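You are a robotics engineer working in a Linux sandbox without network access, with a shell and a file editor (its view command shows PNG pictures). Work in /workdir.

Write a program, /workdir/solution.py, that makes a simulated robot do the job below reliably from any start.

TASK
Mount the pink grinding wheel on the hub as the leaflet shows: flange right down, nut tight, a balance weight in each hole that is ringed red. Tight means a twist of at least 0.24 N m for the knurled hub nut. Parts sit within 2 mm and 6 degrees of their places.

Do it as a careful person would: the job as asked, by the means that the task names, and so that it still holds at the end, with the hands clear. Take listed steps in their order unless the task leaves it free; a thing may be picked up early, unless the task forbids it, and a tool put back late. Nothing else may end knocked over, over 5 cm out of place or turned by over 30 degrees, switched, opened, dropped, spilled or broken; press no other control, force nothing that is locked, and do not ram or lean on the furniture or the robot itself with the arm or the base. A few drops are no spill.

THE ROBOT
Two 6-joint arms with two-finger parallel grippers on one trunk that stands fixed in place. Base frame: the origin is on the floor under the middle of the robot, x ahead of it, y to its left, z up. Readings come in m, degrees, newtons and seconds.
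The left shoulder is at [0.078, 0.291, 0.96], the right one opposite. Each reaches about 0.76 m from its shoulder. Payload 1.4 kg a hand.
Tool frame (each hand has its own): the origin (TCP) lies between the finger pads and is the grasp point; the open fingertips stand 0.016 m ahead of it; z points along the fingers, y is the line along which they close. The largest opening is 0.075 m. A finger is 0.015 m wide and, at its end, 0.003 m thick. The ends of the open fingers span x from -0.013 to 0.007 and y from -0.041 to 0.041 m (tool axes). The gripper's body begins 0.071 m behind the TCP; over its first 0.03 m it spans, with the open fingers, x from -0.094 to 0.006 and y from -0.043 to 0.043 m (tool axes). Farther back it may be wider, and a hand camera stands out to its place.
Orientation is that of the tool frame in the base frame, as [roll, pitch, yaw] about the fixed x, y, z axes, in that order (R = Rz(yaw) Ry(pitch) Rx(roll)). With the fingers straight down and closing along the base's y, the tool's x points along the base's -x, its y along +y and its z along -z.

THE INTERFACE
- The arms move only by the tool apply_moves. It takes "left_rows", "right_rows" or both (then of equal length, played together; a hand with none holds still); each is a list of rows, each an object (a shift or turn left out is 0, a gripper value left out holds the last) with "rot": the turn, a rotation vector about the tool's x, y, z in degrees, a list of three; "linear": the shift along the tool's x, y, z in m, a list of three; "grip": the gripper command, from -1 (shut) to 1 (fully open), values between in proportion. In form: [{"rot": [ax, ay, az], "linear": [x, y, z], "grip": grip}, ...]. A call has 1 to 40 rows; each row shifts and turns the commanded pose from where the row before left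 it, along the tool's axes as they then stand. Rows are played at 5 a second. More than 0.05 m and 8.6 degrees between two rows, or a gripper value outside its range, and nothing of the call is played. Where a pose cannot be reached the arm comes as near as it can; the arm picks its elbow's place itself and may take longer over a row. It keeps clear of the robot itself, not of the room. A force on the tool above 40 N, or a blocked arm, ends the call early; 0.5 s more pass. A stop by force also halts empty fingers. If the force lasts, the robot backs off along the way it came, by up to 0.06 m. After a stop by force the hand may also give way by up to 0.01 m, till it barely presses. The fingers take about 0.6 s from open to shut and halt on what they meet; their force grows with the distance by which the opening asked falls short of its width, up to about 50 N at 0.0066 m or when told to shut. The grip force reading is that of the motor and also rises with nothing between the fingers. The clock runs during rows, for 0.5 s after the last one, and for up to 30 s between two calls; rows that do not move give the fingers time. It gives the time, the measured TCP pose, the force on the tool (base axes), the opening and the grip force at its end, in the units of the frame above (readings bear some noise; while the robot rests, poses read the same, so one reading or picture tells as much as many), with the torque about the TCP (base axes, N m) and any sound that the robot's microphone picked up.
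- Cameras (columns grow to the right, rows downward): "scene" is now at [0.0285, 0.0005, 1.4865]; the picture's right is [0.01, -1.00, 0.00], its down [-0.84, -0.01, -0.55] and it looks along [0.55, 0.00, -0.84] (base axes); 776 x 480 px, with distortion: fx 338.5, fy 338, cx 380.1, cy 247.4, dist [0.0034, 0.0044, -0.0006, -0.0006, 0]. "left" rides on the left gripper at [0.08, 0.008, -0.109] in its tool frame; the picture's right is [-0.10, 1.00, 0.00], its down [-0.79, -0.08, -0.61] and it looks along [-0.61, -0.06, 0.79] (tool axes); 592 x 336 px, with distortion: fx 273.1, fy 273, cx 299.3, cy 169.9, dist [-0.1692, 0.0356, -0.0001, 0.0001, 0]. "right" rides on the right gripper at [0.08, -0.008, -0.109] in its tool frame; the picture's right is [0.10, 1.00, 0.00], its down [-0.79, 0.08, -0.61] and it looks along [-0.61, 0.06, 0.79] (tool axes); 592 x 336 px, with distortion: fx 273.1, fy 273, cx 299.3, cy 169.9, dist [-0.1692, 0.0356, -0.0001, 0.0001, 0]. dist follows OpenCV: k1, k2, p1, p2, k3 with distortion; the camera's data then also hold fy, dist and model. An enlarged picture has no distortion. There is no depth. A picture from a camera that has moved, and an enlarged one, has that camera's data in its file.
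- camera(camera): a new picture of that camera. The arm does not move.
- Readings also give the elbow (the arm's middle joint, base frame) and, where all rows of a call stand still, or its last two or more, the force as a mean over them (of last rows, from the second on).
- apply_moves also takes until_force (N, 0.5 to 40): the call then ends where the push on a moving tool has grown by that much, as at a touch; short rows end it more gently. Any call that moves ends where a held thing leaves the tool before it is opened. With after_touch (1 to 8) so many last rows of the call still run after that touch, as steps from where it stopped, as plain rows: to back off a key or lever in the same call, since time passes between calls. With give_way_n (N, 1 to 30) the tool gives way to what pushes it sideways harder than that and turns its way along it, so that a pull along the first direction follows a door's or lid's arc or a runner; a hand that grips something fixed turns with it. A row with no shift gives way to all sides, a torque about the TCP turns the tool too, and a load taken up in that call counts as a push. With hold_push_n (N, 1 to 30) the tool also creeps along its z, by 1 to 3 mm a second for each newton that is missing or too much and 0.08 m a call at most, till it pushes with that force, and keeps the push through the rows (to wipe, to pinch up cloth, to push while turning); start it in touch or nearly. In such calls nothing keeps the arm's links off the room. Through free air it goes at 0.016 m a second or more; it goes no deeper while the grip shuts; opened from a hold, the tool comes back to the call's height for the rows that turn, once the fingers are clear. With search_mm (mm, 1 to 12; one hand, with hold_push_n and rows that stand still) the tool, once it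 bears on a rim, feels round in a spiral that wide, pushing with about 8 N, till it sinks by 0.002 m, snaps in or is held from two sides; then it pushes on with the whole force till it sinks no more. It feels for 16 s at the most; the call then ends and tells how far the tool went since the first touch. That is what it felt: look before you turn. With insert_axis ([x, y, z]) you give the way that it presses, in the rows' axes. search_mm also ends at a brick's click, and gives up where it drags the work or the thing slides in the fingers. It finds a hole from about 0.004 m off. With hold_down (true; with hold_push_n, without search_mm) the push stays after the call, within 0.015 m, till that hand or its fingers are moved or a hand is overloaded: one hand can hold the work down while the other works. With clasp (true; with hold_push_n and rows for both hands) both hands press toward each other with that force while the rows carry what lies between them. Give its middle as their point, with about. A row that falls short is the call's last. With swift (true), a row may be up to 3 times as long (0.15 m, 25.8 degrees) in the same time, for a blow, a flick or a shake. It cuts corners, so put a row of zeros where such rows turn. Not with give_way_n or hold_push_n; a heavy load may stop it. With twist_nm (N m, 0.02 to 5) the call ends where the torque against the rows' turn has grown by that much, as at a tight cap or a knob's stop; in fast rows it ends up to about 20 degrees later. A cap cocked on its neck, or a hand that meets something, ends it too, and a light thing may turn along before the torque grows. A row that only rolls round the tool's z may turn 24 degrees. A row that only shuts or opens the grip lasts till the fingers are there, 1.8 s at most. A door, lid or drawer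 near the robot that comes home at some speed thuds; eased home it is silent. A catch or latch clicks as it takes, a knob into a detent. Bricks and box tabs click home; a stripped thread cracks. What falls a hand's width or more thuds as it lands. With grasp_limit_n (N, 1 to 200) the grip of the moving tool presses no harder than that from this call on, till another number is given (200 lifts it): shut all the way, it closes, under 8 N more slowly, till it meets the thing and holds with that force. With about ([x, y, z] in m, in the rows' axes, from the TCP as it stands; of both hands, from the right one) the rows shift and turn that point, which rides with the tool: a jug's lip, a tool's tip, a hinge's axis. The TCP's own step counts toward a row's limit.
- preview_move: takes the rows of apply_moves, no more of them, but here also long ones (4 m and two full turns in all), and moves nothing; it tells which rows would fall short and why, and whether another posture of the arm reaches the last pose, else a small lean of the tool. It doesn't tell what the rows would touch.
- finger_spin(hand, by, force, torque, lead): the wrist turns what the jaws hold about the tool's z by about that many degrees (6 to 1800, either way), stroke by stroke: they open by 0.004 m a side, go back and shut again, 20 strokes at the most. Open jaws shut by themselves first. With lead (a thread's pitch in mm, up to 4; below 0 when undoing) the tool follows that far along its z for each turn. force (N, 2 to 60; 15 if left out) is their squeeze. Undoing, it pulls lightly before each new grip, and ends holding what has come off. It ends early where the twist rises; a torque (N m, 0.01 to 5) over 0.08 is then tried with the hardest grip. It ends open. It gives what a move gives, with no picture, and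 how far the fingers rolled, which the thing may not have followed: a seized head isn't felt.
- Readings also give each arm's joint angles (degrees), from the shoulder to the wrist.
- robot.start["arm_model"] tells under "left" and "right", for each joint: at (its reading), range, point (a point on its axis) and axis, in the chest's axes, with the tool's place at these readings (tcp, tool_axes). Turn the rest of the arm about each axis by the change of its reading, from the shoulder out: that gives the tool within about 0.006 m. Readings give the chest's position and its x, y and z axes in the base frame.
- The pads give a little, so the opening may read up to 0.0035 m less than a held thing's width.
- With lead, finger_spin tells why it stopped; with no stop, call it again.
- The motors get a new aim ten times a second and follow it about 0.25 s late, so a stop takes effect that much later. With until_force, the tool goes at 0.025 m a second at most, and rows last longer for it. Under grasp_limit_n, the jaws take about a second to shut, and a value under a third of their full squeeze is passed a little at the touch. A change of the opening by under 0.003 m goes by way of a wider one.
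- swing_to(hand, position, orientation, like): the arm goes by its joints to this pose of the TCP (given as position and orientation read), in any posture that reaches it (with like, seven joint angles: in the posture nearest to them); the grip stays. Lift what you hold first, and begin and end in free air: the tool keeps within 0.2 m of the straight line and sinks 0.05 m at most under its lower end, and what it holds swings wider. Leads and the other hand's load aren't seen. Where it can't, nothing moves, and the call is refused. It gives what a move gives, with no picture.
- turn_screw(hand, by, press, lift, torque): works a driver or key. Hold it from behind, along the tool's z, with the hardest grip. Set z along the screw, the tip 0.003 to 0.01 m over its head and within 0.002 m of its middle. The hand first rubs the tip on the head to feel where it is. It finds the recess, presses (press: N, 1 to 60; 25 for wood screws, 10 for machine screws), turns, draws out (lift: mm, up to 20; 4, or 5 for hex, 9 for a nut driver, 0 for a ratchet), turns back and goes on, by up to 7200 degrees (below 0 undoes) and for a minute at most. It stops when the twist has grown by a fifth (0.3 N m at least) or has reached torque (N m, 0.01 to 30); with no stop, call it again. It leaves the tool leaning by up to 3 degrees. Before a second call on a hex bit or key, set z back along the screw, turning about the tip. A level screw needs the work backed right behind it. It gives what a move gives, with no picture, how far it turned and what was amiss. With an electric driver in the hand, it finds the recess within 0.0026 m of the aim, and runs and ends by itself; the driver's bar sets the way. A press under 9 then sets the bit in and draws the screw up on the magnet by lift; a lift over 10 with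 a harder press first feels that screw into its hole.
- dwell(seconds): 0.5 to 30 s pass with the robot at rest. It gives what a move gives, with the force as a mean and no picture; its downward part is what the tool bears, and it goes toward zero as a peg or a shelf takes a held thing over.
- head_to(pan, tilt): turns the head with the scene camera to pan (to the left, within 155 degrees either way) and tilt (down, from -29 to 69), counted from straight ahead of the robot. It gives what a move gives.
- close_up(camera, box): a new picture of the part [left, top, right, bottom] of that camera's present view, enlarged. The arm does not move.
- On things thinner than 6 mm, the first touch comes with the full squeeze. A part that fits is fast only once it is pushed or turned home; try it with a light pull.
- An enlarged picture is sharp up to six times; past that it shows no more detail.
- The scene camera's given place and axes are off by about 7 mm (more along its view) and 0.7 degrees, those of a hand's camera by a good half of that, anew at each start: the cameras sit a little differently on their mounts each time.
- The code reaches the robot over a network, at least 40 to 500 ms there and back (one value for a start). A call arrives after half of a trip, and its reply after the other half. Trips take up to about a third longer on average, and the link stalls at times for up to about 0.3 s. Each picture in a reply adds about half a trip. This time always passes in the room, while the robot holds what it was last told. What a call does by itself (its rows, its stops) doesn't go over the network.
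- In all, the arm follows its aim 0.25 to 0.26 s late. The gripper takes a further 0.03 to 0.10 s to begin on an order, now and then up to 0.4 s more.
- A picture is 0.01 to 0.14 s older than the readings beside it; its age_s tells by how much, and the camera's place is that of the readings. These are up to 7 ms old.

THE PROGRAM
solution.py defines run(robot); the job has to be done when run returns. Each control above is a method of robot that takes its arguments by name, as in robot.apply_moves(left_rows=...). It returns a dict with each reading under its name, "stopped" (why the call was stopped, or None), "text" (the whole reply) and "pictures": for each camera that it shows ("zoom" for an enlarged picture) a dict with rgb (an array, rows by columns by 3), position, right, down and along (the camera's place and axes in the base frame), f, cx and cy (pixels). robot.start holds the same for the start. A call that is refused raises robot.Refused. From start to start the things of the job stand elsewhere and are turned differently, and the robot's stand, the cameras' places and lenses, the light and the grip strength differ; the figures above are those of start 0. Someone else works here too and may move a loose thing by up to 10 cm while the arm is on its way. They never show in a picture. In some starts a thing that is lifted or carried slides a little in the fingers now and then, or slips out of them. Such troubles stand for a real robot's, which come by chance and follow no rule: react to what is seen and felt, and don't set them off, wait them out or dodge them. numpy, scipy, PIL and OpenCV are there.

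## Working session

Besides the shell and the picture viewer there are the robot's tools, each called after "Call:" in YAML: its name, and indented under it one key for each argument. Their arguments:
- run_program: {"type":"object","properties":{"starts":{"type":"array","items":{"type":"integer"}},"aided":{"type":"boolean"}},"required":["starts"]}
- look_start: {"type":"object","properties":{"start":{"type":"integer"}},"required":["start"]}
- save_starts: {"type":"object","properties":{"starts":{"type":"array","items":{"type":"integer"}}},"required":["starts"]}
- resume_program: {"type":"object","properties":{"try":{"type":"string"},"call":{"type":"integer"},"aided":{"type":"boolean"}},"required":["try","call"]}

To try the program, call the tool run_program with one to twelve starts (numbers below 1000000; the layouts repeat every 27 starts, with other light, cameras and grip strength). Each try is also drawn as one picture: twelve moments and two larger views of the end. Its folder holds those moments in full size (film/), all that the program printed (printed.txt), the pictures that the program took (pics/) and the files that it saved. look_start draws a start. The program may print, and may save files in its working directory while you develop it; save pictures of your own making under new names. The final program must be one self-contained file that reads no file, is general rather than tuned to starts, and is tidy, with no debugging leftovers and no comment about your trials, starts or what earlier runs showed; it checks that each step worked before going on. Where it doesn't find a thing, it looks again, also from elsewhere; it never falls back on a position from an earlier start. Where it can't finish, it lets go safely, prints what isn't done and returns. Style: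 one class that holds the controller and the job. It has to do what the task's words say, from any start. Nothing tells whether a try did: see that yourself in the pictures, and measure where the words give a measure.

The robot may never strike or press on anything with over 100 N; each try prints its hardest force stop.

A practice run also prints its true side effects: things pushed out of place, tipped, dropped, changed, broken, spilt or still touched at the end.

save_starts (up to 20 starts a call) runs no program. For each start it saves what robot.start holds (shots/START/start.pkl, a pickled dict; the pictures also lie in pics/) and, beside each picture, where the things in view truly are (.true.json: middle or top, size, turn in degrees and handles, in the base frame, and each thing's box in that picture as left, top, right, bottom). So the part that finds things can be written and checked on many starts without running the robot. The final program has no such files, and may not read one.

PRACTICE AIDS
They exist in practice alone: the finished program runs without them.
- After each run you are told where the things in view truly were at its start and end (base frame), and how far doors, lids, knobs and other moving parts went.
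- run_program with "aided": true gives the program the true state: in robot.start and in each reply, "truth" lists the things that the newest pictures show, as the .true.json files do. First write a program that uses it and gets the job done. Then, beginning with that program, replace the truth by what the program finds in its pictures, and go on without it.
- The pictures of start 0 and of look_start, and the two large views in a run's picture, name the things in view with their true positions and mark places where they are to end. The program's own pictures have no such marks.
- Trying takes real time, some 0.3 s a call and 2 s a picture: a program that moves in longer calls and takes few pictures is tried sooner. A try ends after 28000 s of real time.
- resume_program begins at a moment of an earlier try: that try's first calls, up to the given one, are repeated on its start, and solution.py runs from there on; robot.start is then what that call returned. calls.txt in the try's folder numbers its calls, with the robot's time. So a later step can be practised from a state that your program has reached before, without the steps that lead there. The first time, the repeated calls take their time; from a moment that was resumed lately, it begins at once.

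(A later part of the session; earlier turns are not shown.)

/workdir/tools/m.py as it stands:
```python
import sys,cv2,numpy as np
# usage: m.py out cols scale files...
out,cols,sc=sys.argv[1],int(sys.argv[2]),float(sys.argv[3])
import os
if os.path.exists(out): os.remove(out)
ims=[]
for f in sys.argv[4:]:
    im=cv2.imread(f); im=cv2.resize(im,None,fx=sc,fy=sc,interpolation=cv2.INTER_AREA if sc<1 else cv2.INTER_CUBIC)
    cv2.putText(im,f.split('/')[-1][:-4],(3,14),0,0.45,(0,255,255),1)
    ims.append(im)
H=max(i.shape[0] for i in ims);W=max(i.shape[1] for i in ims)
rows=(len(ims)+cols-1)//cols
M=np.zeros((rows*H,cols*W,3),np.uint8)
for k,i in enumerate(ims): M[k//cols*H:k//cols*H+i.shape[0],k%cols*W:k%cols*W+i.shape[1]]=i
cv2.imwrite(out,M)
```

Call:
run_program:
  starts: [4,7,9,11,12,16,19,23]

```text
start 4: the program ran to its end; ended at 432 s after 323 calls; force stops 0; side effects: none; picture: runs/076_start4/film.png
truly, at the start (base frame, m): pink grinding wheel middle [0.414, 0.164, 0.814], turned -63.0 degrees; wheel flange middle [0.55, -0.066, 0.751], turned -21.0 degrees; balance weight middle [0.386, -0.036, 0.751], turned 40.0 degrees; balance weight middle [0.376, -0.179, 0.751], turned -165.0 degrees; knurled hub nut middle [0.362, 0.021, 0.748], turned -31.0 degrees; wheel cradle middle [0.414, 0.164, 0.762], turned -63.0 degrees; small beech block middle [0.442, -0.16, 0.751], turned -90.0 degrees
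truly, at the end (base frame, m): pink grinding wheel middle [0.502, 0.05, 0.81], turned -68.0 degrees; wheel flange middle [0.502, 0.05, 0.829], turned -90.0 degrees; balance weight middle [0.386, -0.036, 0.751], turned 40.0 degrees; balance weight middle [0.376, -0.179, 0.751], turned -165.0 degrees; knurled hub nut middle [0.362, 0.021, 0.748], turned -31.0 degrees
['wheel', 'flange']

start 7: the program ran to its end; ended at 419 s after 292 calls; force stops 0; side effects: none; picture: runs/076_start7/film.png
truly, at the start (base frame, m): pink grinding wheel middle [0.488, 0.24, 0.814], turned -64.0 degrees; wheel flange middle [0.579, -0.084, 0.751], turned -170.0 degrees; balance weight middle [0.385, -0.164, 0.751], turned 35.0 degrees; balance weight middle [0.457, -0.226, 0.751], turned 114.0 degrees; knurled hub nut middle [0.439, 0.124, 0.748], turned -27.0 degrees; wheel cradle middle [0.488, 0.24, 0.762], turned -64.0 degrees; bronze cage cover middle [0.602, 0.525, 0.757], turned -90.0 degrees; ribbed beech block middle [0.602, 0.525, 0.747], turned -90.0 degrees; small beech block middle [0.442, -0.16, 0.751], turned -90.0 degrees; steel roller middle [0.588, 0.624, 0.761], turned -90.0 degrees
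truly, at the end (base frame, m): pink grinding wheel middle [0.502, 0.05, 0.81], turned -65.0 degrees; wheel flange middle [0.502, 0.05, 0.829], turned -90.0 degrees; balance weight middle [0.385, -0.164, 0.751], turned 35.0 degrees; balance weight middle [0.457, -0.226, 0.751], turned 114.0 degrees; knurled hub nut middle [0.439, 0.124, 0.748], turned -27.0 degrees
['wheel', 'flange']

start 9: the program ran to its end; ended at 370 s after 235 calls; force stops 0; side effects: none; picture: runs/076_start9/film.png
truly, at the start (base frame, m): pink grinding wheel middle [0.529, 0.245, 0.814], turned -116.0 degrees; wheel flange middle [0.596, -0.147, 0.751], turned 77.0 degrees; balance weight middle [0.36, -0.128, 0.751], turned 48.0 degrees; balance weight middle [0.382, -0.191, 0.751], turned -119.0 degrees; knurled hub nut middle [0.454, -0.071, 0.748], turned -172.0 degrees; small beech block middle [0.442, -0.16, 0.751], turned -90.0 degrees; wheel cradle middle [0.529, 0.245, 0.762], turned -116.0 degrees
truly, at the end (base frame, m): pink grinding wheel middle [0.502, 0.05, 0.81], turned 132.0 degrees; wheel flange middle [0.502, 0.05, 0.829], turned -92.0 degrees; balance weight middle [0.36, -0.128, 0.751], turned 48.0 degrees; balance weight middle [0.382, -0.191, 0.751], turned -119.0 degrees; knurled hub nut middle [0.454, -0.071, 0.748], turned -172.0 degrees
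['wheel', 'flange']

start 11: the program ran to its end; ended at 417 s after 282 calls; force stops 0; side effects: none; picture: runs/076_start11/film.png
truly, at the start (base frame, m): pink grinding wheel middle [0.539, 0.359, 0.814], turned -54.0 degrees; wheel flange middle [0.559, 0.076, 0.751], turned -132.0 degrees; balance weight middle [0.311, -0.031, 0.751], turned 158.0 degrees; balance weight middle [0.323, -0.108, 0.751], turned 103.0 degrees; knurled hub nut middle [0.388, 0.025, 0.748], turned -146.0 degrees; small beech block middle [0.392, -0.06, 0.751], turned -90.0 degrees; wheel cradle middle [0.539, 0.359, 0.762], turned -54.0 degrees
truly, at the end (base frame, m): pink grinding wheel middle [0.452, 0.15, 0.81], turned -41.0 degrees; wheel flange middle [0.452, 0.15, 0.829], turned -90.0 degrees; balance weight middle [0.311, -0.031, 0.751], turned 158.0 degrees; balance weight middle [0.323, -0.108, 0.751], turned 103.0 degrees; knurled hub nut middle [0.388, 0.025, 0.748], turned -146.0 degrees
['wheel', 'flange']

start 12: the program ran to its end; ended at 324 s after 212 calls; force stops 0; side effects: none; picture: runs/076_start12/film.png
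truly, at the start (base frame, m): pink grinding wheel middle [0.561, 0.197, 0.814], turned -106.0 degrees; wheel flange middle [0.542, -0.151, 0.751], turned 163.0 degrees; balance weight middle [0.336, -0.059, 0.751], turned 176.0 degrees; balance weight middle [0.42, -0.224, 0.751], turned 115.0 degrees; knurled hub nut middle [0.329, -0.037, 0.748], turned -75.0 degrees; small beech block middle [0.442, -0.16, 0.751], turned -90.0 degrees; wheel cradle middle [0.561, 0.197, 0.762], turned -106.0 degrees
truly, at the end (base frame, m): pink grinding wheel middle [0.502, 0.05, 0.81], turned -157.0 degrees; wheel flange middle [0.595, 0.042, 0.751], turned 142.0 degrees; balance weight middle [0.336, -0.059, 0.751], turned 176.0 degrees; balance weight middle [0.42, -0.224, 0.751], turned 115.0 degrees; knurled hub nut middle [0.329, -0.037, 0.748], turned -75.0 degrees; wheel cradle middle [0.562, 0.197, 0.762], turned -106.0 degrees; leaflet middle [0.828, 0.008, 0.873], turned -93.0 degrees; small beech block middle [0.442, -0.16, 0.751], turned -90.0 degrees
['wheel']

start 16: the program ran to its end; ended at 541 s after 406 calls; force stops 0; side effects: none; picture: runs/076_start16/film.png
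truly, at the start (base frame, m): pink grinding wheel middle [0.409, 0.233, 0.814], turned -56.0 degrees; wheel flange middle [0.56, -0.164, 0.751], turned -30.0 degrees; balance weight middle [0.386, -0.127, 0.751], turned -74.0 degrees; balance weight middle [0.417, -0.224, 0.751], turned 64.0 degrees; knurled hub nut middle [0.39, -0.004, 0.748], turned 168.0 degrees; small beech block middle [0.442, -0.16, 0.751], turned -90.0 degrees; wheel cradle middle [0.409, 0.233, 0.762], turned -56.0 degrees
truly, at the end (base frame, m): pink grinding wheel middle [0.502, 0.05, 0.81], turned -73.0 degrees; wheel flange middle [0.502, 0.05, 0.829], turned -89.0 degrees; balance weight middle [0.386, -0.127, 0.751], turned -74.0 degrees; balance weight middle [0.417, -0.224, 0.751], turned 64.0 degrees; knurled hub nut middle [0.39, -0.004, 0.748], turned 168.0 degrees
['wheel', 'flange']

start 19: the program ran to its end; ended at 320 s after 270 calls; force stops 0; side effects: none; picture: runs/076_start19/film.png
truly, at the start (base frame, m): pink grinding wheel middle [0.52, 0.285, 0.814], turned -95.0 degrees; wheel flange middle [0.539, 0.006, 0.751], turned -152.0 degrees; balance weight middle [0.32, -0.058, 0.751], turned 33.0 degrees; balance weight middle [0.44, -0.074, 0.751], turned 21.0 degrees; knurled hub nut middle [0.291, 0.145, 0.748], turned 133.0 degrees; small beech block middle [0.392, -0.06, 0.751], turned -90.0 degrees; wheel cradle middle [0.52, 0.285, 0.762], turned -95.0 degrees
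truly, at the end (base frame, m): pink grinding wheel middle [0.452, 0.15, 0.81], turned -72.0 degrees; wheel flange middle [0.452, 0.15, 0.829], turned -90.0 degrees; balance weight middle [0.32, -0.058, 0.751], turned 33.0 degrees; balance weight middle [0.44, -0.074, 0.751], turned 21.0 degrees; knurled hub nut middle [0.291, 0.145, 0.748], turned 133.0 degrees
['wheel', 'flange']

start 23: the program ran to its end; ended at 329 s after 266 calls; force stops 0; side effects: none; picture: runs/076_start23/film.png
truly, at the start (base frame, m): pink grinding wheel middle [0.419, 0.338, 0.814], turned -73.0 degrees; wheel flange middle [0.574, 0.03, 0.751], turned 23.0 degrees; balance weight middle [0.347, 0.013, 0.751], turned 155.0 degrees; balance weight middle [0.448, -0.102, 0.751], turned -112.0 degrees; knurled hub nut middle [0.299, 0.194, 0.748], turned 128.0 degrees; small beech block middle [0.392, -0.06, 0.751], turned -90.0 degrees; wheel cradle middle [0.419, 0.338, 0.762], turned -73.0 degrees
truly, at the end (base frame, m): pink grinding wheel middle [0.452, 0.15, 0.81], turned -71.0 degrees; wheel flange middle [0.452, 0.15, 0.829], turned -90.0 degrees; balance weight middle [0.347, 0.013, 0.751], turned 155.0 degrees; balance weight middle [0.448, -0.102, 0.751], turned -112.0 degrees; knurled hub nut middle [0.299, 0.194, 0.748], turned 128.0 degrees; wheel cradle middle [0.419, 0.338, 0.762], turned -73.0 degrees
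['wheel', 'flange']
```

```bash
cd /workdir; for s in 4 7 9 11 12 16 19 23; do echo "== $s"; grep -E "PICK|PROBLEM|HARNESS|PLAN|STOPPED|heard" runs/076_start$s/log.txt | cut -c1-170; done
```

```text
== 4
[41 t60.2] PLAN flange 18.3 right lean 55 [ 15.  64.  62.  37. -53. -79.] [  3.  74.  56.  62. -70.  69.] [520.12 -87.81 848.06]
[41 t60.2] PICK ['right', 'flange', 'flange', 0.02]
[82 t115.9] PLAN wheel 5.0 left lean 90 [-21.  27.  96.  51.   4.  39.] [-55.  63. 111. -75. -72.  78.] [498.56  54.22 819.07]
[82 t115.9] PICK ['left', 'wheel', 'wheel', 0.02]
[93 t146.7]   STOPPED at [-21.4  23.2  87.9  62.9   4.4  38.4] F [-0.2, 0.4, 0.1] rows 10 [[21.4, 86.3, 64.4], [21.4, 86.3, 64.4], [22.7, 87.3, 63.1]]
[94 t147.6] PROBLEM the wheel slipped out of the fingers
[113 t158.9] PLAN wheel 5.5 left lean 90 [-22.  27.  95.  52.   4.  38.] [-56.  64. 109. -74. -73.  78.] [498.56  54.21 818.97]
[113 t158.9] PICK ['left', 'wheel', 'wheel', 0.02]
[189 t247.3] PLAN flange 7.0 right lean 115 [ -0.  50. 118. -45. -50.  55.] [ 65.  24. 142. -22.  46. -34.] [347.81 -96.16 767.8 ]
[189 t247.3] PICK ['right', 'flange', 'disc', 0.02]
[223 t310.9] PLAN flange 1.1 left lean 20 [-50.  57.  68.  42.  17.  52.] [-30.  48.  67.  46.  -9. -31.] [498.6   54.31 821.06]
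[223 t310.9] PICK ['left', 'flange', 'flange', 0.02]
== 7
[35 t48.5] PLAN flange 16.0 right lean 55 [ 13.  56.  87.  -3. -40. -34.] [  8.  83.  41.  32. -73. 118.] [592.67 -24.93 845.37]
[35 t48.5] PICK ['right', 'flange', 'flange', 0.02]
[77 t108.7] PLAN wheel 2.7 left lean 90 [-7. 35. 82. 55.  8. 54.] [-56.  63. 111. -76. -72.  77.] [499.24  44.1  816.28]
[77 t108.7] PICK ['left', 'wheel', 'wheel', 0.02]
[173 t244.2] PLAN flange 17.2 right lean 50 [ 22.  72.  51.  18. -34. -31.] [63. 54. 90. -9. 18. 19.] [349.56 193.6  740.37]
[173 t244.2] PICK ['right', 'flange', 'flange', 0.02]
[208 t315.7] PLAN flange 1.2 left lean 20 [-21.  20. 134.  11. -15. -59.] [-28.  47.  67.  46.  15.  35.] [499.28  44.21 818.37]
[208 t315.7] PICK ['left', 'flange', 'flange', 0.02]
== 9
[34 t56.7] PLAN flange 4.2 right lean 55 [  9.  52.  96. -15. -25. -19.] [  3.  72.  62.  43. -74.  97.] [533.51 -93.62 848.49]
[34 t56.7] PICK ['right', 'flange', 'flange', 0.02]
[69 t114.2] PLAN wheel 3.0 left lean 90 [-15.  45.  69.  60. -26. -80.] [-56.  63. 111. -76. -71.  79.] [501.12  34.33 819.4 ]
[69 t114.2] PICK ['left', 'wheel', 'wheel', 0.02]
[137 t211.6] PLAN flange 3.4 right lean 40 [25. 59. 73. 13. -7. -8.] [37. 47. 75. 22. -0.  0.] [501.18  34.43 821.48]
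[137 t211.6] PICK ['right', 'flange', 'flange', 0.02]
[152 t245.4]   STOPPED at [29.2 42.3 67.2 24.5 -4.8 -4.8] F [3.9, 2.2, 2.4] rows 14 [[40.3, 66.2, 25.1], [40.1, 64.5, 28.6], [39.9, 62.8, 32.0]]
[153 t246.5] PROBLEM the flange slipped out of the fingers
[166 t259.7] PLAN flange 3.2 right lean 35 [ 24.  67.  54.  30. -13. -19.] [38. 52. 65. 33.  5.  7.] [501.18  34.43 821.48]
[166 t259.7] PICK ['right', 'flange', 'flange', 0.02]
== 11
[35 t52.6] PLAN flange 4.5 left lean 50 [-13.  64.  63.  35.  48.  66.] [ 26.  53. 114.  39.  77. -64.] [397.62 249.83 846.03]
[35 t52.6] PICK ['left', 'flange', 'flange', 0.02]
[76 t111.4] PLAN wheel 8.6 left lean 90 [13. 43. 71. 56. 21. 65.] [-53.  59. 127. -79. -80.  72.] [446.59 148.99 816.94]
[76 t111.4] PICK ['left', 'wheel', 'wheel', 0.02]
[152 t205.9] PLAN flange 13.2 left lean 115 [25. 61. 92. 55. 62. 31.] [-51.  63.  83. -19. -34.  66.] [542.27 -75.23 758.62]
[152 t205.9] PICK ['left', 'flange', 'disc', 0.02]
[186 t281.1] PLAN flange 2.6 right lean 40 [ 19.  53.  82.  13. -24. -31.] [51. 55. 61. 28. 13. 16.] [446.62 149.04 819.03]
[186 t281.1] PICK ['right', 'flange', 'flange', 0.02]
[199 t312.0]   STOPPED at [51.5 53.  40.8 48.1 13.1 16.1] F [-0.5, -0.5, 0.8] rows 24 [[53.7, 39.3, 47.2], [53.7, 39.3, 47.2], [51.7, 40.4, 45.9]]
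[200 t312.9] PROBLEM the flange slipped out of the fingers
[213 t326.2] PLAN flange 1.7 left lean 30 [-31.  64.  56.  30. -10. -20.] [-18.  22. 112.  17.  10.  16.] [446.62 149.04 819.03]
[213 t326.2] PICK ['left', 'flange', 'flange', 0.02]
== 12
[35 t48.9] PLAN flange 19.4 right lean 55 [30. 62. 69. 43. 53. 85.] [  7.  80.  45.  34. -73. 116.] [589.61 -26.52 842.55]
[35 t48.9] PICK ['right', 'flange', 'flange', 0.02]
[72 t102.3] PLAN wheel 13.7 right lean 90 [ 35.  68.  47.  15. -33. -20.] [ 61.  70.  90. -61.  69. -78.] [500.93  59.9  813.46]
[72 t102.3] PICK ['right', 'wheel', 'wheel', 0.02]
[142 t203.9] PROBLEM the flange is not where it was
[156 t228.2] PROBLEM the flange is not where it was
[170 t252.2] PROBLEM the flange is not where it was
[184 t276.2] PROBLEM the flange is not where it was
[198 t300.1] PROBLEM the flange is not where it was
[212 t323.9] PROBLEM the flange is not where it was
== 16
[36 t50.5] PLAN flange 3.7 left lean 55 [-42.  74.  50.   2.   4.   2.] [   6.   60.   89.   21.   73. -103.] [522.63 151.49 846.68]
[36 t50.5] PICK ['left', 'flange', 'flange', 0.02]
[86 t111.2] PLAN wheel 2.4 left lean 90 [-12.  25.  98.  55.   4.  44.] [-54.  65. 109. -74. -68.  82.] [504.34  46.43 817.59]
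[86 t111.2] PICK ['left', 'wheel', 'wheel', 0.02]
[210 t271.5] PROBLEM there is no safe way to turn the flange over
[221 t277.7] PLAN flange 207.5 left lean 115 [  3.  86.  37.  43.  65. -18.] [-48.  43. 140. -59.  20. 101.] [353.11 -74.54 759.27]
[221 t277.7] PICK ['left', 'flange', 'disc', 0.02]
[270 t344.1] PROBLEM the left hand does not get into place
[284 t357.1] PLAN flange 13.5 right lean 40 [ 24.  67.  56.  21. -17. -20.] [ 46.  45.  99.   7. -27. -34.] [354.72  96.03 741.68]
[284 t357.1] PICK ['right', 'flange', 'flange', 0.02]
[316 t420.6] PLAN flange 1.3 left lean 20 [-29.  33. 113.  30.  20.  76.] [-30.  51.  61.  51.  -6. -21.] [504.37  46.52 819.67]
[316 t420.6] PICK ['left', 'flange', 'flange', 0.02]
== 19
[35 t49.5] PLAN flange 2.8 left lean 50 [-34.  50.  97. -17.  -9.  -4.] [ 18.  53. 117.  45.  74. -52.] [381.59 201.18 845.87]
[35 t49.5] PICK ['left', 'flange', 'flange', 0.02]
[69 t102.5] PLAN wheel 9.3 left lean 90 [-10.  47.  64.  69.  -9.  87.] [-54.  60. 128. -85. -79.  80.] [470.13 147.42 816.78]
[69 t102.5] PICK ['left', 'wheel', 'wheel', 0.02]
[152 t195.1] PLAN flange 1.5 left lean 25 [-37.  28. 122.  15. -22. -52.] [-20.  26. 105.  25.   6.  18.] [470.07 147.48 818.87]
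[152 t195.1] PICK ['left', 'flange', 'flange', 0.02]
== 23
[35 t45.5] PLAN flange 3.0 left lean 50 [-33.  54.  88. -10. -20. -15.] [ 27.  50. 126.  35.  75. -57.] [367.51 233.67 822.74]
[35 t45.5] PICK ['left', 'flange', 'flange', 0.02]
[67 t94.7] PLAN wheel 11.6 left lean 90 [-2. 27. 97. 57. -6. 74.] [-53.  59. 130. -85. -78.  78.] [461.95 141.56 793.75]
[67 t94.7] PICK ['left', 'wheel', 'wheel', 0.02]
[139 t171.9] PLAN flange 14.9 left lean 25 [-18.  20. 143. -18.   5.   9.] [ -9.  10. 151.   4. -21. -49.] [312.2  291.28 717.74]
[139 t171.9] PICK ['left', 'flange', 'flange', 0.02]
[174 t230.7] PLAN flange 1.1 left lean 20 [  1.  12. 149.   4.  13.  44.] [-23.  31.  96.  37. -13. -34.] [462.   141.65 795.74]
[174 t230.7] PICK ['left', 'flange', 'flange', 0.02]
```

```bash
cd /workdir && awk -F'[][ ]' '$2>=178 && $2<=222' runs/076_start4/log.txt | cut -c1-150; echo; awk -F'[][ ]' '$2>=130 && $2<=156' runs/076_start12/log.txt | cut -c1-150; python3 tools/m.py /tmp/m.png 3 0.6 runs/076_start4/fit019[0-9]_flange.jpg runs/076_start12/fit013[4-9]_flange.jpg runs/076_start12/fit0142_flange.jpg
```

```text
[180 t247.3]   fit wheel q 0.81 d [  0.3   0.2 -28.   -0.1   0.7  -0. ] at [498.9  54.4 812.7] tilt 0.7
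[180 t247.3] INSPECT wheel q 0.78 aside 0.1 height 0.1 tilt 0.8 yaw 0.0
[181 t247.3]   fit flange q 0.11 d [-19.2  38.1  -4.9  -0.4  -0.3  37. ] at [365.2  -7.2 738.2] tilt 0.4
[181 t247.3]   fit flange q 0.10 d [-20.1  39.1  -3.8   0.1  -0.2   1. ] at [364.3  -6.1 761.2] tilt 179.8
[182 t247.3]   fit flange q 0.07 d [11.7 43.6 42.3 -0.3  0.7  0.8] at [ 383.9 -144.2  785.4] tilt 0.7
[182 t247.3]   fit flange q 0.08 d [12.3 43.6 23.7 -0.6 -0.1 -2.1] at [ 384.5 -144.2  788.8] tilt 179.4
[183 t247.3]   fit flange q 0.13 d [ -4.6  23.9 -27.7  -0.6   0.4  10.1] at [381.    2.6 715.4] tilt 0.7
[183 t247.3]   fit flange q 0.12 d [ -1.2  24.3 -45.4  -0.5   0.1  -0.5] at [384.4   3.  719.6] tilt 179.5
[184 t247.3]   fit flange q 0.12 d [  8.5  39.6 -27.6  -0.5   0.3  -1.8] at [381.7   2.6 715.5] tilt 0.6
[184 t247.3]   fit flange q 0.12 d [  1.   38.8 -30.   -0.4  -0.4   1.3] at [374.2   1.8 735.1] tilt 179.4
[185 t247.3]   fit flange q 0.11 d [-35.   38.   18.4  -1.2   0.6  36.8] at [360.8  -6.5 761.4] tilt 1.3
[185 t247.3]   fit flange q 0.09 d [-32.7  38.3  -1.9  -0.1   0.   -0.2] at [363.1  -6.1 763.2] tilt 179.9
[186 t247.3]   fit flange q 0.49 d [ -9.6 -11.   12.2  -0.5  -0.   12. ] at [ 524.6 -125.4  755.3] tilt 0.5
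[186 t247.3]   fit flange q 0.82 d [ -9.6 -10.9   0.3  -0.5  -0.1  -0. ] at [ 524.6 -125.3  765.3] tilt 179.5
[187 t247.3]   fit nut q 0.69 d [-4.   2.6 -2.  -0.1  0.  -0. ] at [359.6  23.3 741.1] tilt 0.1
[188 t247.3]   fit weight q 0.72 d [ 1.   0.2 -0.  -0.1 -0.5 -0. ] at [384.2 -33.4 743. ] tilt 0.5
[189 t247.3]   fit weight q 0.75 d [ 1.7 -0.6 -1.  -0.2 -0.2 -0. ] at [ 376.5 -177.6  742.1] tilt 0.3
[189 t247.3] PLAN flange 7.0 right lean 115 [ -0.  50. 118. -45. -50.  55.] [ 65.  24. 142. -22.  46. -34.] [347.81 -96.16 767.8 ]
[189 t247.3] PICK ['right', 'flange', 'disc', 0.02]
[190 t254.9]   grip (0.075,) 0.0752 0.1
[191 t260.0]     follow r 1 [ -5.  42. 123. -35. -53.  50.] err [-0.17  0.2   0.63  0.96  0.33 -0.05] bias [ 0.   0.1  0.3 -0.2  0.1  0. ] lag [0.5 1.
[192 t260.0]   fit flange q 0.74 d [-9.6 -5.3 -4.4  0.4 -1.3  0. ] at [ 515.  -130.7  761. ] tilt 178.6
[193 t262.0]   grip (0.03,) 0.0298 0.1
[194 t264.1]     follow r 1 [ -5.  46. 125. -41. -53.  49.] err [ 0.25  0.42  0.61 -0.54  0.23  0.2 ] bias [-0.   0.1  0.2 -0.1  0.1  0. ] lag [0.6 1.
[195 t264.1]   fit flange q 0.76 d [-1.3  0.2 -0.4  0.3 -1.3  0. ] at [ 523.3 -125.1  764.9] tilt 178.6
[196 t266.6]     tap [-0.2  -0.55  0.   -0.23  0.    0.  ] got [-0.06  0.03 -0.05 -0.5  -0.01 -0.09]
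[197 t266.6]   fit flange q 0.74 d [ 0.  -0.3 -0.4  0.3 -1.3  0. ] at [ 524.6 -125.6  764.9] tilt 178.6
[197 t266.6]   settle 3 calls, left [ 1.4 -1.4  2.8  0.1 -0.1  0. ]
[198 t269.4]     follow r 1 [ -1.  50. 121. -47. -50.  54.] err [-0.3   0.13  0.58 -0.14  0.45  0.05] bias [ 0.   0.   0.1 -0.1 -0.  -0. ] lag [0.6 1.
[199 t269.4]   fit flange q 0.78 d [-0.   1.1  0.3  0.3 -1.3  0. ] at [ 524.5 -124.3  765.7] tilt 178.6
[200 t271.5]     follow r 1 [ -1.  51. 121. -49. -50.  55.] err [-0.26  0.2  -0.14 -0.46 -0.17  0.03] bias [ 0.1  0.   0.1 -0.  -0.  -0. ] lag [0.7 1.
[201 t271.5]   fit flange q 0.73 d [ 0.1 -0.2 -0.2  0.3 -1.4  0. ] at [ 524.7 -125.5  765.1] tilt 178.4
[202 t274.0]     tap [0.2  0.   0.   0.35 0.   0.  ] got [ 0.28 -0.03  0.08  0.47  0.19  0.11]
[203 t274.0]   fit flange q 0.76 d [-0.1  0.8 -0.2  0.2 -1.4  0. ] at [ 524.5 -124.5  765.2] tilt 178.5
[203 t274.0]   settle 5 calls, left [ 0.4  0.4  0.3 -0.1  0.2  0.5]
[204 t275.7]   grip (0,) 0.01 50.8
[205 t278.6]     follow r 2 [ -1.  40. 123. -44. -53.  55.] err [ 0.03  0.41  0.12 -1.49 -0.03 -0.06] bias [ 0.1 -0.1  0.   0.2 -0.  -0. ] lag [0.7 1.
[205 t278.6] SET_DOWN ['right']
[206 t287.0]     follow r 3 [ 67.  10. 141.  -5.  47. -32.] err [-0.01 -0.35  0.62  0.84  0.5  -0.85] bias [ 0.1  0.  -0.2 -0.1 -0.2  0.3] lag [0.7 1.
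[207 t289.5]     follow r 2 [ 67.  21. 143. -19.  46. -31.] err [-0.02  0.21 -0.24 -0.3  -0.17  0.4 ] bias [ 0.1 -0.  -0.1  0.  -0.2  0.2] lag [0.7 1.
[208 t296.2]     work_in () got [-0.15  3.48  0.38 -5.73  2.09 -1.11] lead [ 0.17  0.07  0.22  2.04 -1.91  0.73]
[208 t296.2] RELEASE ['right']
[211 t300.3]   grip (0.055,) 0.0547 0.3
[212 t302.6]     follow r 1 [ 73.  18. 143. -12.  51. -25.] err [-0.02 -0.01 -0.52 -0.18  0.48 -0.37] bias [ 0.   0.   0.   0.  -0.1  0.1] lag [0.7 1.
[212 t302.6] SURVEY []
[214 t308.9]     follow r 1 [-50.  -5.  86.  80.   0.   0.] err [-0.19 -0.4   0.88 -0.08  0.19  0.35] bias [ 0.1  0.1 -0.3  0.1 -0.2  0. ] lag [0.6 1.
[219 t310.9]   fit flange q 0.45 d [-23.8  -2.8   5.1  -0.    0.3   1.3] at [474.8  51.5 845.8] tilt 0.4
[219 t310.9] INSPECT flange q 0.28 aside -0.4 height -8.1 tilt 4.8 yaw 3.0
[220 t310.9]   fit flange q 0.78 d [29.9 15.4 -0.5 -0.4  0.  28.6] at [366.  -99.1 742.6] tilt 0.4
[221 t310.9]   fit nut q 0.68 d [-5.6  0.2 -1.3 -0.2  0.1  0.1] at [359.2  23.2 741.8] tilt 0.2
[222 t310.9]   fit weight q 0.72 d [ 2.2  0.2 -0.  -0.  -0.4 -0. ] at [384.2 -33.4 743.1] tilt 0.4

[130 t187.2]     follow r 2 [-51.  -5.  85.  79.   0.  -0.] err [-0.51  0.07  0.42 -0.59  0.16 -0.39] bias [ 0.1 -0.1 -0.2 -0.  -0.1  0.1] lag [0.2 1.
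[135 t189.2]   fit wheel q 0.83 d [ -0.1   0.  -27.6  -0.2   0.4   0. ] at [500.9  59.9 807.6] tilt 0.4
[135 t189.2] INSPECT wheel q 0.83 aside 0.1 height -0.0 tilt 0.4 yaw -0.0
[136 t189.2]   fit flange q 0.64 d [-19.3  21.   -9.6   1.2   0.5   7.8] at [602.2  53.6 728. ] tilt 1.3
[136 t189.2]   fit flange q 0.69 d [-19.1  20.8 -21.7   1.    0.5   0.4] at [602.5  53.4 737.9] tilt 178.9
[137 t189.2]   fit nut q 0.82 d [ 4.7 -0.4  0.2  0.6 -0.1  0. ] at [327.6 -27.2 737.7] tilt 0.6
[138 t189.2]   fit weight q 0.76 d [ 2.1 -0.5 -1.3  0.6 -0.3 -0.1] at [335.3 -49.5 736.2] tilt 0.7
[139 t189.2]   fit weight q 0.66 d [ 2.7 -1.5 -1.4  0.4 -0.5  0.1] at [ 419.6 -214.2  736.2] tilt 0.6
[139 t189.2]   fit weight q 0.33 d [  6.8   4.2  -0.1   0.    0.2 -30.2] at [ 409.6 -208.5  743.5] tilt 90.2
[140 t197.4]   grip (0.056,) 0.056 0.0
[141 t203.9]     follow r 1 [ 23.  65.  54.  15. -33.  23.] err [ 0.2   0.12  0.38  0.46 -0.03 -0.09] bias [ 0.1 -0.1 -0.3 -0.2 -0.1  0.1] lag [0.2 1.
[142 t203.9]   fit flange q 0.76 d [-2.2 -2.7  7.3  0.1 -0.2 -0.5] at [596.1  50.6 739.6] tilt 1.0
[142 t203.9] PROBLEM the flange is not where it was
[142 t203.9] SURVEY []
[144 t211.4]     follow r 1 [-49.  -5.  84.  80.  -0.   0.] err [ 0.85  0.3  -0.67  0.47 -0.05  0.42] bias [-0.1 -0.2 -0.1 -0.3 -0.1 -0. ] lag [0.4 1.
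[149 t213.3]   fit flange q 0.46 d [-24.4  -3.    5.9  -0.    0.1   1.4] at [476.6  56.8 841. ] tilt 0.5
[149 t213.3] INSPECT flange q 0.31 aside 0.5 height -8.4 tilt 4.9 yaw 1.9
[150 t213.3]   fit flange q 0.61 d [-19.5  20.9  -9.3   1.1   0.6   7.7] at [602.1  53.6 728.2] tilt 1.3
[150 t213.3]   fit flange q 0.68 d [-20.3  20.8 -20.3   0.7   0.6   1. ] at [601.3  53.4 739.3] tilt 179.1
[151 t213.3]   fit nut q 0.79 d [ 4.3  0.7  0.8  0.3  0.1 -0. ] at [327.3 -27.3 738.3] tilt 0.3
[152 t213.3]   fit weight q 0.75 d [ 2.1 -0.5 -1.4  0.6 -0.3 -0.1] at [335.4 -49.5 736.2] tilt 0.7
[153 t213.3]   fit weight q 0.65 d [ 2.7 -1.5 -1.2  0.4 -0.5  0.1] at [ 419.5 -214.2  736.3] tilt 0.7
[153 t213.3]   fit weight q 0.34 d [  6.3   2.6  -0.5   0.1   0.3 -22.9] at [ 409.2 -210.2  743. ] tilt 90.3
[154 t221.6]   grip (0.056,) 0.056 0.0
[155 t228.2]     follow r 1 [ 23.  65.  55.  14. -33.  23.] err [ 0.26 -0.11  0.81 -0.27  0.05  0.3 ] bias [-0.2 -0.2 -0.3 -0.2 -0.1 -0.1] lag [0.3 1.
[156 t228.2]   fit flange q 0.81 d [-2.9 -2.2  7.1  0.2 -0.3 -0.5] at [595.5  51.2 739.4] tilt 1.0
[156 t228.2] PROBLEM the flange is not where it was
[156 t228.2] SURVEY []
```

View /tmp/m.png

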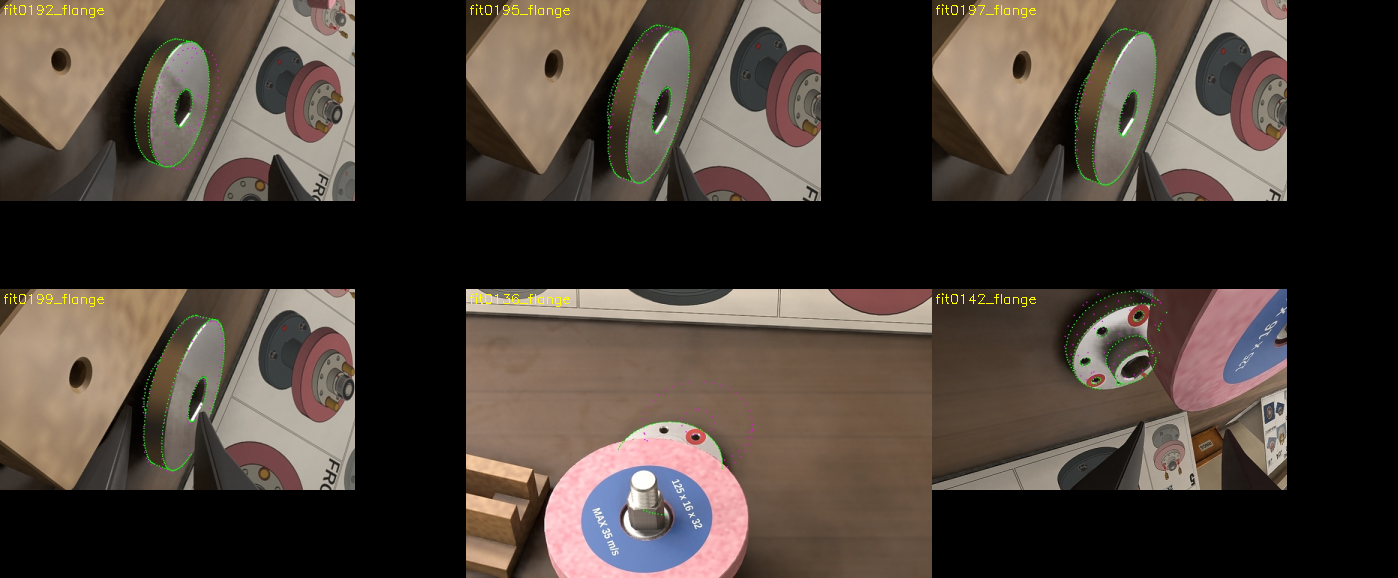

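```bash
cd /workdir && awk -F'[][ ]' '$2>=200 && $2<=284' runs/076_start16/log.txt | cut -c1-130 | grep -v "q 0.[0-3]" | head -90; cd runs/076_start16; python3 ../../tools/m.py /tmp/m.png 3 0.6 pics/213_zoom.png $(ls fit02[2-6]?_flange.jpg | awk 'NR%5==1' | head -5) pics/27[5-7]_zoom.png 2>&1 | tail -1
```

```text
[205 t271.5]   fit flange q 0.46 d [-25.9  -2.6   8.   -0.   -0.2   0.4] at [478.5  44.  847.3] tilt 0.6
[206 t271.5]   fit flange q 0.73 d [31.6 -5.5 -0.3 -0.5 -0.9 37.7] at [585.6 131.6 741.4] tilt 1.0
[206 t271.5]   fit flange q 0.73 d [ 30.1  -5.8 -10.5  -0.2  -0.7   0.1] at [584.2 131.4 753.2] tilt 179.3
[208 t271.5]   fit nut q 0.65 d [-2.7 -0.4 -0.9 -0.1  0.  -0. ] at [392.1  -8.5 740.8] tilt 0.1
[209 t271.5]   fit weight q 0.65 d [ 0.8 -0.1  0.3 -0.1 -0.6  0.2] at [ 389.3 -132.5  742. ] tilt 0.6
[210 t271.5]   fit weight q 0.73 d [ 0.4 -0.4  0.1 -0.4 -0.4 -0.1] at [ 421.1 -230.4  741.8] tilt 0.6
[210 t271.5] PROBLEM there is no safe way to turn the flange over
[210 t271.5] SURVEY []
[216 t277.7]   fit flange q 0.46 d [-25.9  -2.6   8.1  -0.   -0.2   0.4] at [478.4  44.  847.4] tilt 0.6
[217 t277.7]   fit flange q 0.74 d [32.9 -5.4  0.  -0.6 -0.9 37.3] at [585.3 131.6 741.7] tilt 1.0
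[217 t277.7]   fit flange q 0.72 d [31.  -5.8 -9.7 -0.2 -0.6  0.2] at [583.5 131.1 754. ] tilt 179.4
[219 t277.7]   fit nut q 0.65 d [-2.8 -0.4 -0.8 -0.2  0.   0. ] at [392.1  -8.6 740.9] tilt 0.2
[220 t277.7]   fit weight q 0.65 d [ 0.8 -0.   0.3 -0.  -0.7  0.2] at [ 389.3 -132.5  742. ] tilt 0.7
[221 t277.7]   fit weight q 0.74 d [ 1.7 -1.8  0.2 -0.5 -0.4 -0.1] at [ 421.1 -230.4  741.9] tilt 0.6
[221 t277.7] PLAN flange 207.5 left lean 115 [  3.  86.  37.  43.  65. -18.] [-48.  43. 140. -59.  20. 101.] [353.11 -74.54 759.27
[221 t277.7] PICK ['left', 'flange', 'disc', 0.02]
[222 t282.4]   grip (0.075,) 0.0748 0.1
[223 t287.9]     follow l 1 [  7.  84.  34.  56.  66. -10.] err [ 0.49  0.85 -0.54  0.74 -0.22  0.04] bias [ 0.  -0.2  0.  -0.1  0
[224 t287.9]   fit flange q 0.54 d [ 2.2  4.6 -0.9 -0.5 -0.4 -0. ] at [585.7 135.7 753.1] tilt 178.7
[225 t289.8]   grip (0.03,) 0.0301 0.0
[226 t291.9]     follow l 1 [  6.  88.  31.  54.  66. -11.] err [-0.1   1.06 -0.82  0.61 -0.22 -0.44] bias [ 0.  -0.3  0.1 -0.3  0
[227 t291.9]   fit flange q 0.49 d [ 0.2 -0.4  0.1 -0.4 -0.3 -0. ] at [583.7 130.7 754.1] tilt 178.9
[228 t294.4]     tap [ 0.   -0.71  0.    0.    0.11  0.64] got [ 0.15 -0.6  -0.26  0.11  0.52  0.78]
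[229 t294.4]   fit flange q 0.47 d [ 0.5  0.7  0.  -0.7 -0.4 -0. ] at [584.  131.8 754. ] tilt 178.7
[229 t294.4]   settle 3 calls, left [ 0.2 -0.  -1.   0.2  0.3 -0.5]
[230 t297.1]     follow l 1 [  4.  88.  32.  47.  66. -17.] err [ 1.18 -0.58 -0.19  0.39  0.6  -0.52] bias [-0.2 -0.3  0.2 -0.3  0
[231 t297.1]   fit flange q 0.51 d [-1.6 -1.5  0.1 -0.6 -0.3 -0. ] at [581.9 129.6 754.1] tilt 178.8
[232 t299.3]     follow l 1 [  4.  88.  31.  48.  65. -16.] err [ 1.03 -0.22 -0.35 -0.33  1.52 -0.4 ] bias [-0.3 -0.3  0.2 -0.2 -0
[233 t299.3]   fit flange q 0.53 d [ 0.2 -3.1 -0.2 -0.5 -0.4 -0. ] at [583.7 128.1 753.8] tilt 178.8
[234 t301.6]     follow l 1 [  3.  87.  34.  45.  66. -17.] err [ 0.26 -0.8   0.28 -0.48  0.88 -0.44] bias [-0.4 -0.3  0.1 -0.2 -0
[235 t301.6]   fit flange q 0.51 d [ 1.8 -9.8  0.3 -0.7 -0.4 -0. ] at [585.3 121.4 754.3] tilt 178.6
[236 t304.0]     follow l 1 [  2.  87.  35.  42.  66. -19.] err [ 0.05 -0.21 -1.14  0.93  0.56  0.28] bias [-0.4 -0.3  0.3 -0.3 -0
[237 t304.0]   fit flange q 0.53 d [  1.8 -11.6   0.   -0.8  -0.3  -0. ] at [585.3 119.6 754.1] tilt 178.6
[238 t306.3]     follow l 1 [  1.  87.  34.  42.  65. -21.] err [ 0.97  0.44 -1.13  0.43  2.41 -0.52] bias [-0.5 -0.3  0.3 -0.3 -0
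[239 t306.3]   fit flange q 0.55 d [ 1.1 -4.8 -0.4 -0.8 -0.2 -0. ] at [584.6 126.3 753.6] tilt 178.7
[240 t308.7]     follow l 1 [  1.  87.  33.  41.  65. -21.] err [ 0.75 -0.34 -0.62  0.66  1.   -0.26] bias [-0.6 -0.3  0.3 -0.4 -0
[241 t308.7]   fit flange q 0.53 d [ 1.1 -5.7  0.1 -0.7 -0.3 -0. ] at [584.6 125.5 754.2] tilt 178.7
[242 t311.0]     follow l 1 [ -0.  87.  35.  37.  65. -24.] err [ 0.16 -0.62 -0.19 -0.2   0.52 -0.3 ] bias [-0.6 -0.3  0.3 -0.4 -0
[243 t311.0]   fit flange q 0.50 d [  0.8 -11.    0.2  -0.8  -0.3  -0. ] at [584.3 120.1 754.2] tilt 178.6
[244 t313.4]     follow l 1 [ -1.  86.  35.  37.  64. -25.] err [ 0.82 -0.32 -0.07 -0.63  2.17 -0.61] bias [-0.7 -0.3  0.3 -0.3 -0
[245 t313.4]   fit flange q 0.54 d [ 1.7 -6.   1.5 -0.8 -0.6 -0. ] at [585.2 125.1 755.5] tilt 178.4
[246 t315.9]     follow l 1 [ -2.  87.  34.  36.  64. -26.] err [ 0.76  0.29 -1.18  0.4   1.44 -0.42] bias [-0.7 -0.3  0.3 -0.3 -0
[247 t315.9]   fit flange q 0.51 d [ 1.2 -6.  -1.8 -0.8 -0.2 -0. ] at [584.7 125.2 752.2] tilt 178.7
[248 t318.2]     follow l 1 [ -3.  87.  34.  36.  63. -28.] err [ 0.72 -0.29  0.16 -0.18  1.64 -0.41] bias [-0.8 -0.3  0.3 -0.3 -0
[249 t318.2]   fit flange q 0.54 d [ 0.3 -6.   0.4 -0.8 -0.2 -0. ] at [583.8 125.1 754.4] tilt 178.7
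[250 t320.5]     follow l 1 [ -4.  86.  36.  31.  64. -29.] err [-0.44 -0.5  -0.51 -0.01  0.5   0.36] bias [-0.8 -0.3  0.4 -0.3 -0
[251 t320.5]   fit flange q 0.50 d [  1.4 -16.    0.2  -0.9  -0.2  -0. ] at [584.9 115.2 754.2] tilt 178.6
[252 t322.8]     follow l 1 [ -5.  86.  37.  28.  62. -32.] err [ 0.2  -0.38 -0.29 -0.53  1.12 -0.32] bias [-0.8 -0.3  0.4 -0.3 -0
[253 t322.8]   fit flange q 0.48 d [  1.1 -10.9   0.1  -0.8  -0.3  -0. ] at [584.6 120.2 754.2] tilt 178.6
[254 t325.1]     follow l 1 [ -6.  86.  37.  28.  61. -34.] err [ 0.41 -0.06 -0.41 -0.2   1.35 -0.31] bias [-0.8 -0.3  0.4 -0.3 -1
[255 t325.1]   fit flange q 0.52 d [ 0.4 -7.9  0.4 -0.5 -0.4 -0. ] at [583.9 123.2 754.4] tilt 178.7
[256 t327.4]     follow l 1 [ -7.  85.  39.  23.  62. -36.] err [ 0.09 -0.62  0.24 -0.94  0.76 -0.34] bias [-0.8 -0.3  0.4 -0.2 -1
[257 t327.4]   fit flange q 0.51 d [  0.9 -11.    0.1  -0.6  -0.4  -0. ] at [584.4 120.2 754.1] tilt 178.7
[258 t329.7]     follow l 1 [ -8.  85.  39.  23.  59. -38.] err [ 0.32 -0.5   0.07 -0.49  1.15 -0.42] bias [-0.9 -0.3  0.4 -0.1 -1
[259 t329.7]   fit flange q 0.56 d [ 0.9 -8.2  0.3 -0.6 -0.5 -0. ] at [584.5 122.9 754.3] tilt 178.7
[260 t332.2]     follow l 1 [ -9.  84.  42.  17.  60. -40.] err [-0.34 -0.6  -0.09  0.    0.44  0.55] bias [-0.8 -0.3  0.4 -0.1 -1
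[261 t332.2]   fit flange q 0.59 d [  1.2 -13.6   0.1  -0.6  -0.5  -0. ] at [584.7 117.5 754.1] tilt 178.7
[262 t334.7]     follow l 1 [-11.  84.  42.  17.  57. -42.] err [ 0.3  -0.41  0.03 -0.18  1.36 -0.44] bias [-0.9 -0.3  0.4 -0.1 -1
[263 t334.7]   fit flange q 0.65 d [ 1.4 -8.  -0.2 -0.5 -0.5 -0. ] at [584.9 123.2 753.9] tilt 178.7
[264 t337.2]     follow l 1 [-11.  84.  43.  14.  58. -44.] err [ 0.01 -1.09  0.35  1.38  0.61  1.02] bias [-0.9 -0.1  0.4 -0.3 -1
[265 t337.2]   fit flange q 0.58 d [ 0.6 -9.5  0.2 -0.6 -0.6 -0. ] at [584.2 121.7 754.3] tilt 178.6
[266 t339.4]     follow l 1 [-11.  84.  43.  14.  57. -44.] err [ 1.2  -0.13  0.21 -0.1   3.74  1.47] bias [-0.9 -0.1  0.4 -0.3 -1
[267 t339.4]   fit flange q 0.57 d [ 0.7 -0.3 -0.8 -0.3 -0.6 -0. ] at [584.2 130.9 753.2] tilt 178.7
[268 t341.8]     follow l 1 [-11.  84.  43.  14.  57. -44.] err [ 1.26  0.05 -0.2   0.24  4.24  1.56] bias [-1.  -0.1  0.4 -0.3 -1
[269 t341.8]   fit flange q 0.56 d [ 0.  -0.1 -0.  -0.3 -0.6 -0. ] at [583.5 131.  754. ] tilt 178.7
[270 t344.1]     follow l 1 [-11.  84.  43.  14.  57. -44.] err [ 1.27  0.01 -0.01 -0.01  4.26  1.38] bias [-1.1 -0.1  0.4 -0.3 -1
[270 t344.1] PROBLEM the left hand does not get into place
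[271 t345.3]   grip (0.044,) 0.0432 0.0
[272 t348.0]     follow l 1 [ -8.  78.  52.  14.  60. -39.] err [ 0.2  -0.09  0.89 -0.78 -0.24  0.2 ] bias [-0.2 -0.2  0.  -0.1  0
[272 t348.0] SURVEY []
[273 t354.1]     follow l 1 [49. -5. 85. 80. -0. -0.] err [-0.7   0.03 -0.44  0.22 -0.28 -0.29] bias [-0.1 -0.2  0.1 -0.2  0.1  0.
[279 t357.1]   fit flange q 0.48 d [-25.6  -2.8   7.8  -0.   -0.2   0.9] at [478.8  43.7 847.1] tilt 0.6
[280 t357.1]   fit flange q 0.69 d [-20.5  22.   -0.2  -0.7  -0.8  43.1] at [606.  -18.2 741.4] tilt 1.0
[280 t357.1]   fit flange q 0.73 d [-22.   22.2 -10.6  -0.6  -0.8  -0.1] at [604.6 -18.  753.1] tilt 179.0
[282 t357.1]   fit nut q 0.65 d [-2.8 -0.4 -0.7 -0.3 -0.   0.1] at [392.1  -8.6 741. ] tilt 0.3
[283 t357.1]   fit weight q 0.65 d [ 0.7 -0.   0.5 -0.1 -0.6 -0.1] at [ 389.2 -132.5  742.2] tilt 0.6
[284 t357.1]   fit weight q 0.75 d [ 1.7 -0.6  0.3 -0.5 -0.5  0.1] at [ 421.1 -230.4  742. ] tilt 0.7
[284 t357.1] PLAN flange 13.5 right lean 40 [ 24.  67.  56.  21. -17. -20.] [ 46.  45.  99.   7. -27. -34.] [354.72  96.03 741.68]
[284 t357.1] PICK ['right', 'flange', 'flange', 0.02]
```

```bash
cd /workdir/runs/076_start16; python3 ../../tools/m.py /tmp/m.png 2 0.8 fit0217_flange.jpg fit0224_flange.jpg fit0280_flange.jpg fit0231_flange.jpg
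```

```text
(no output)
```

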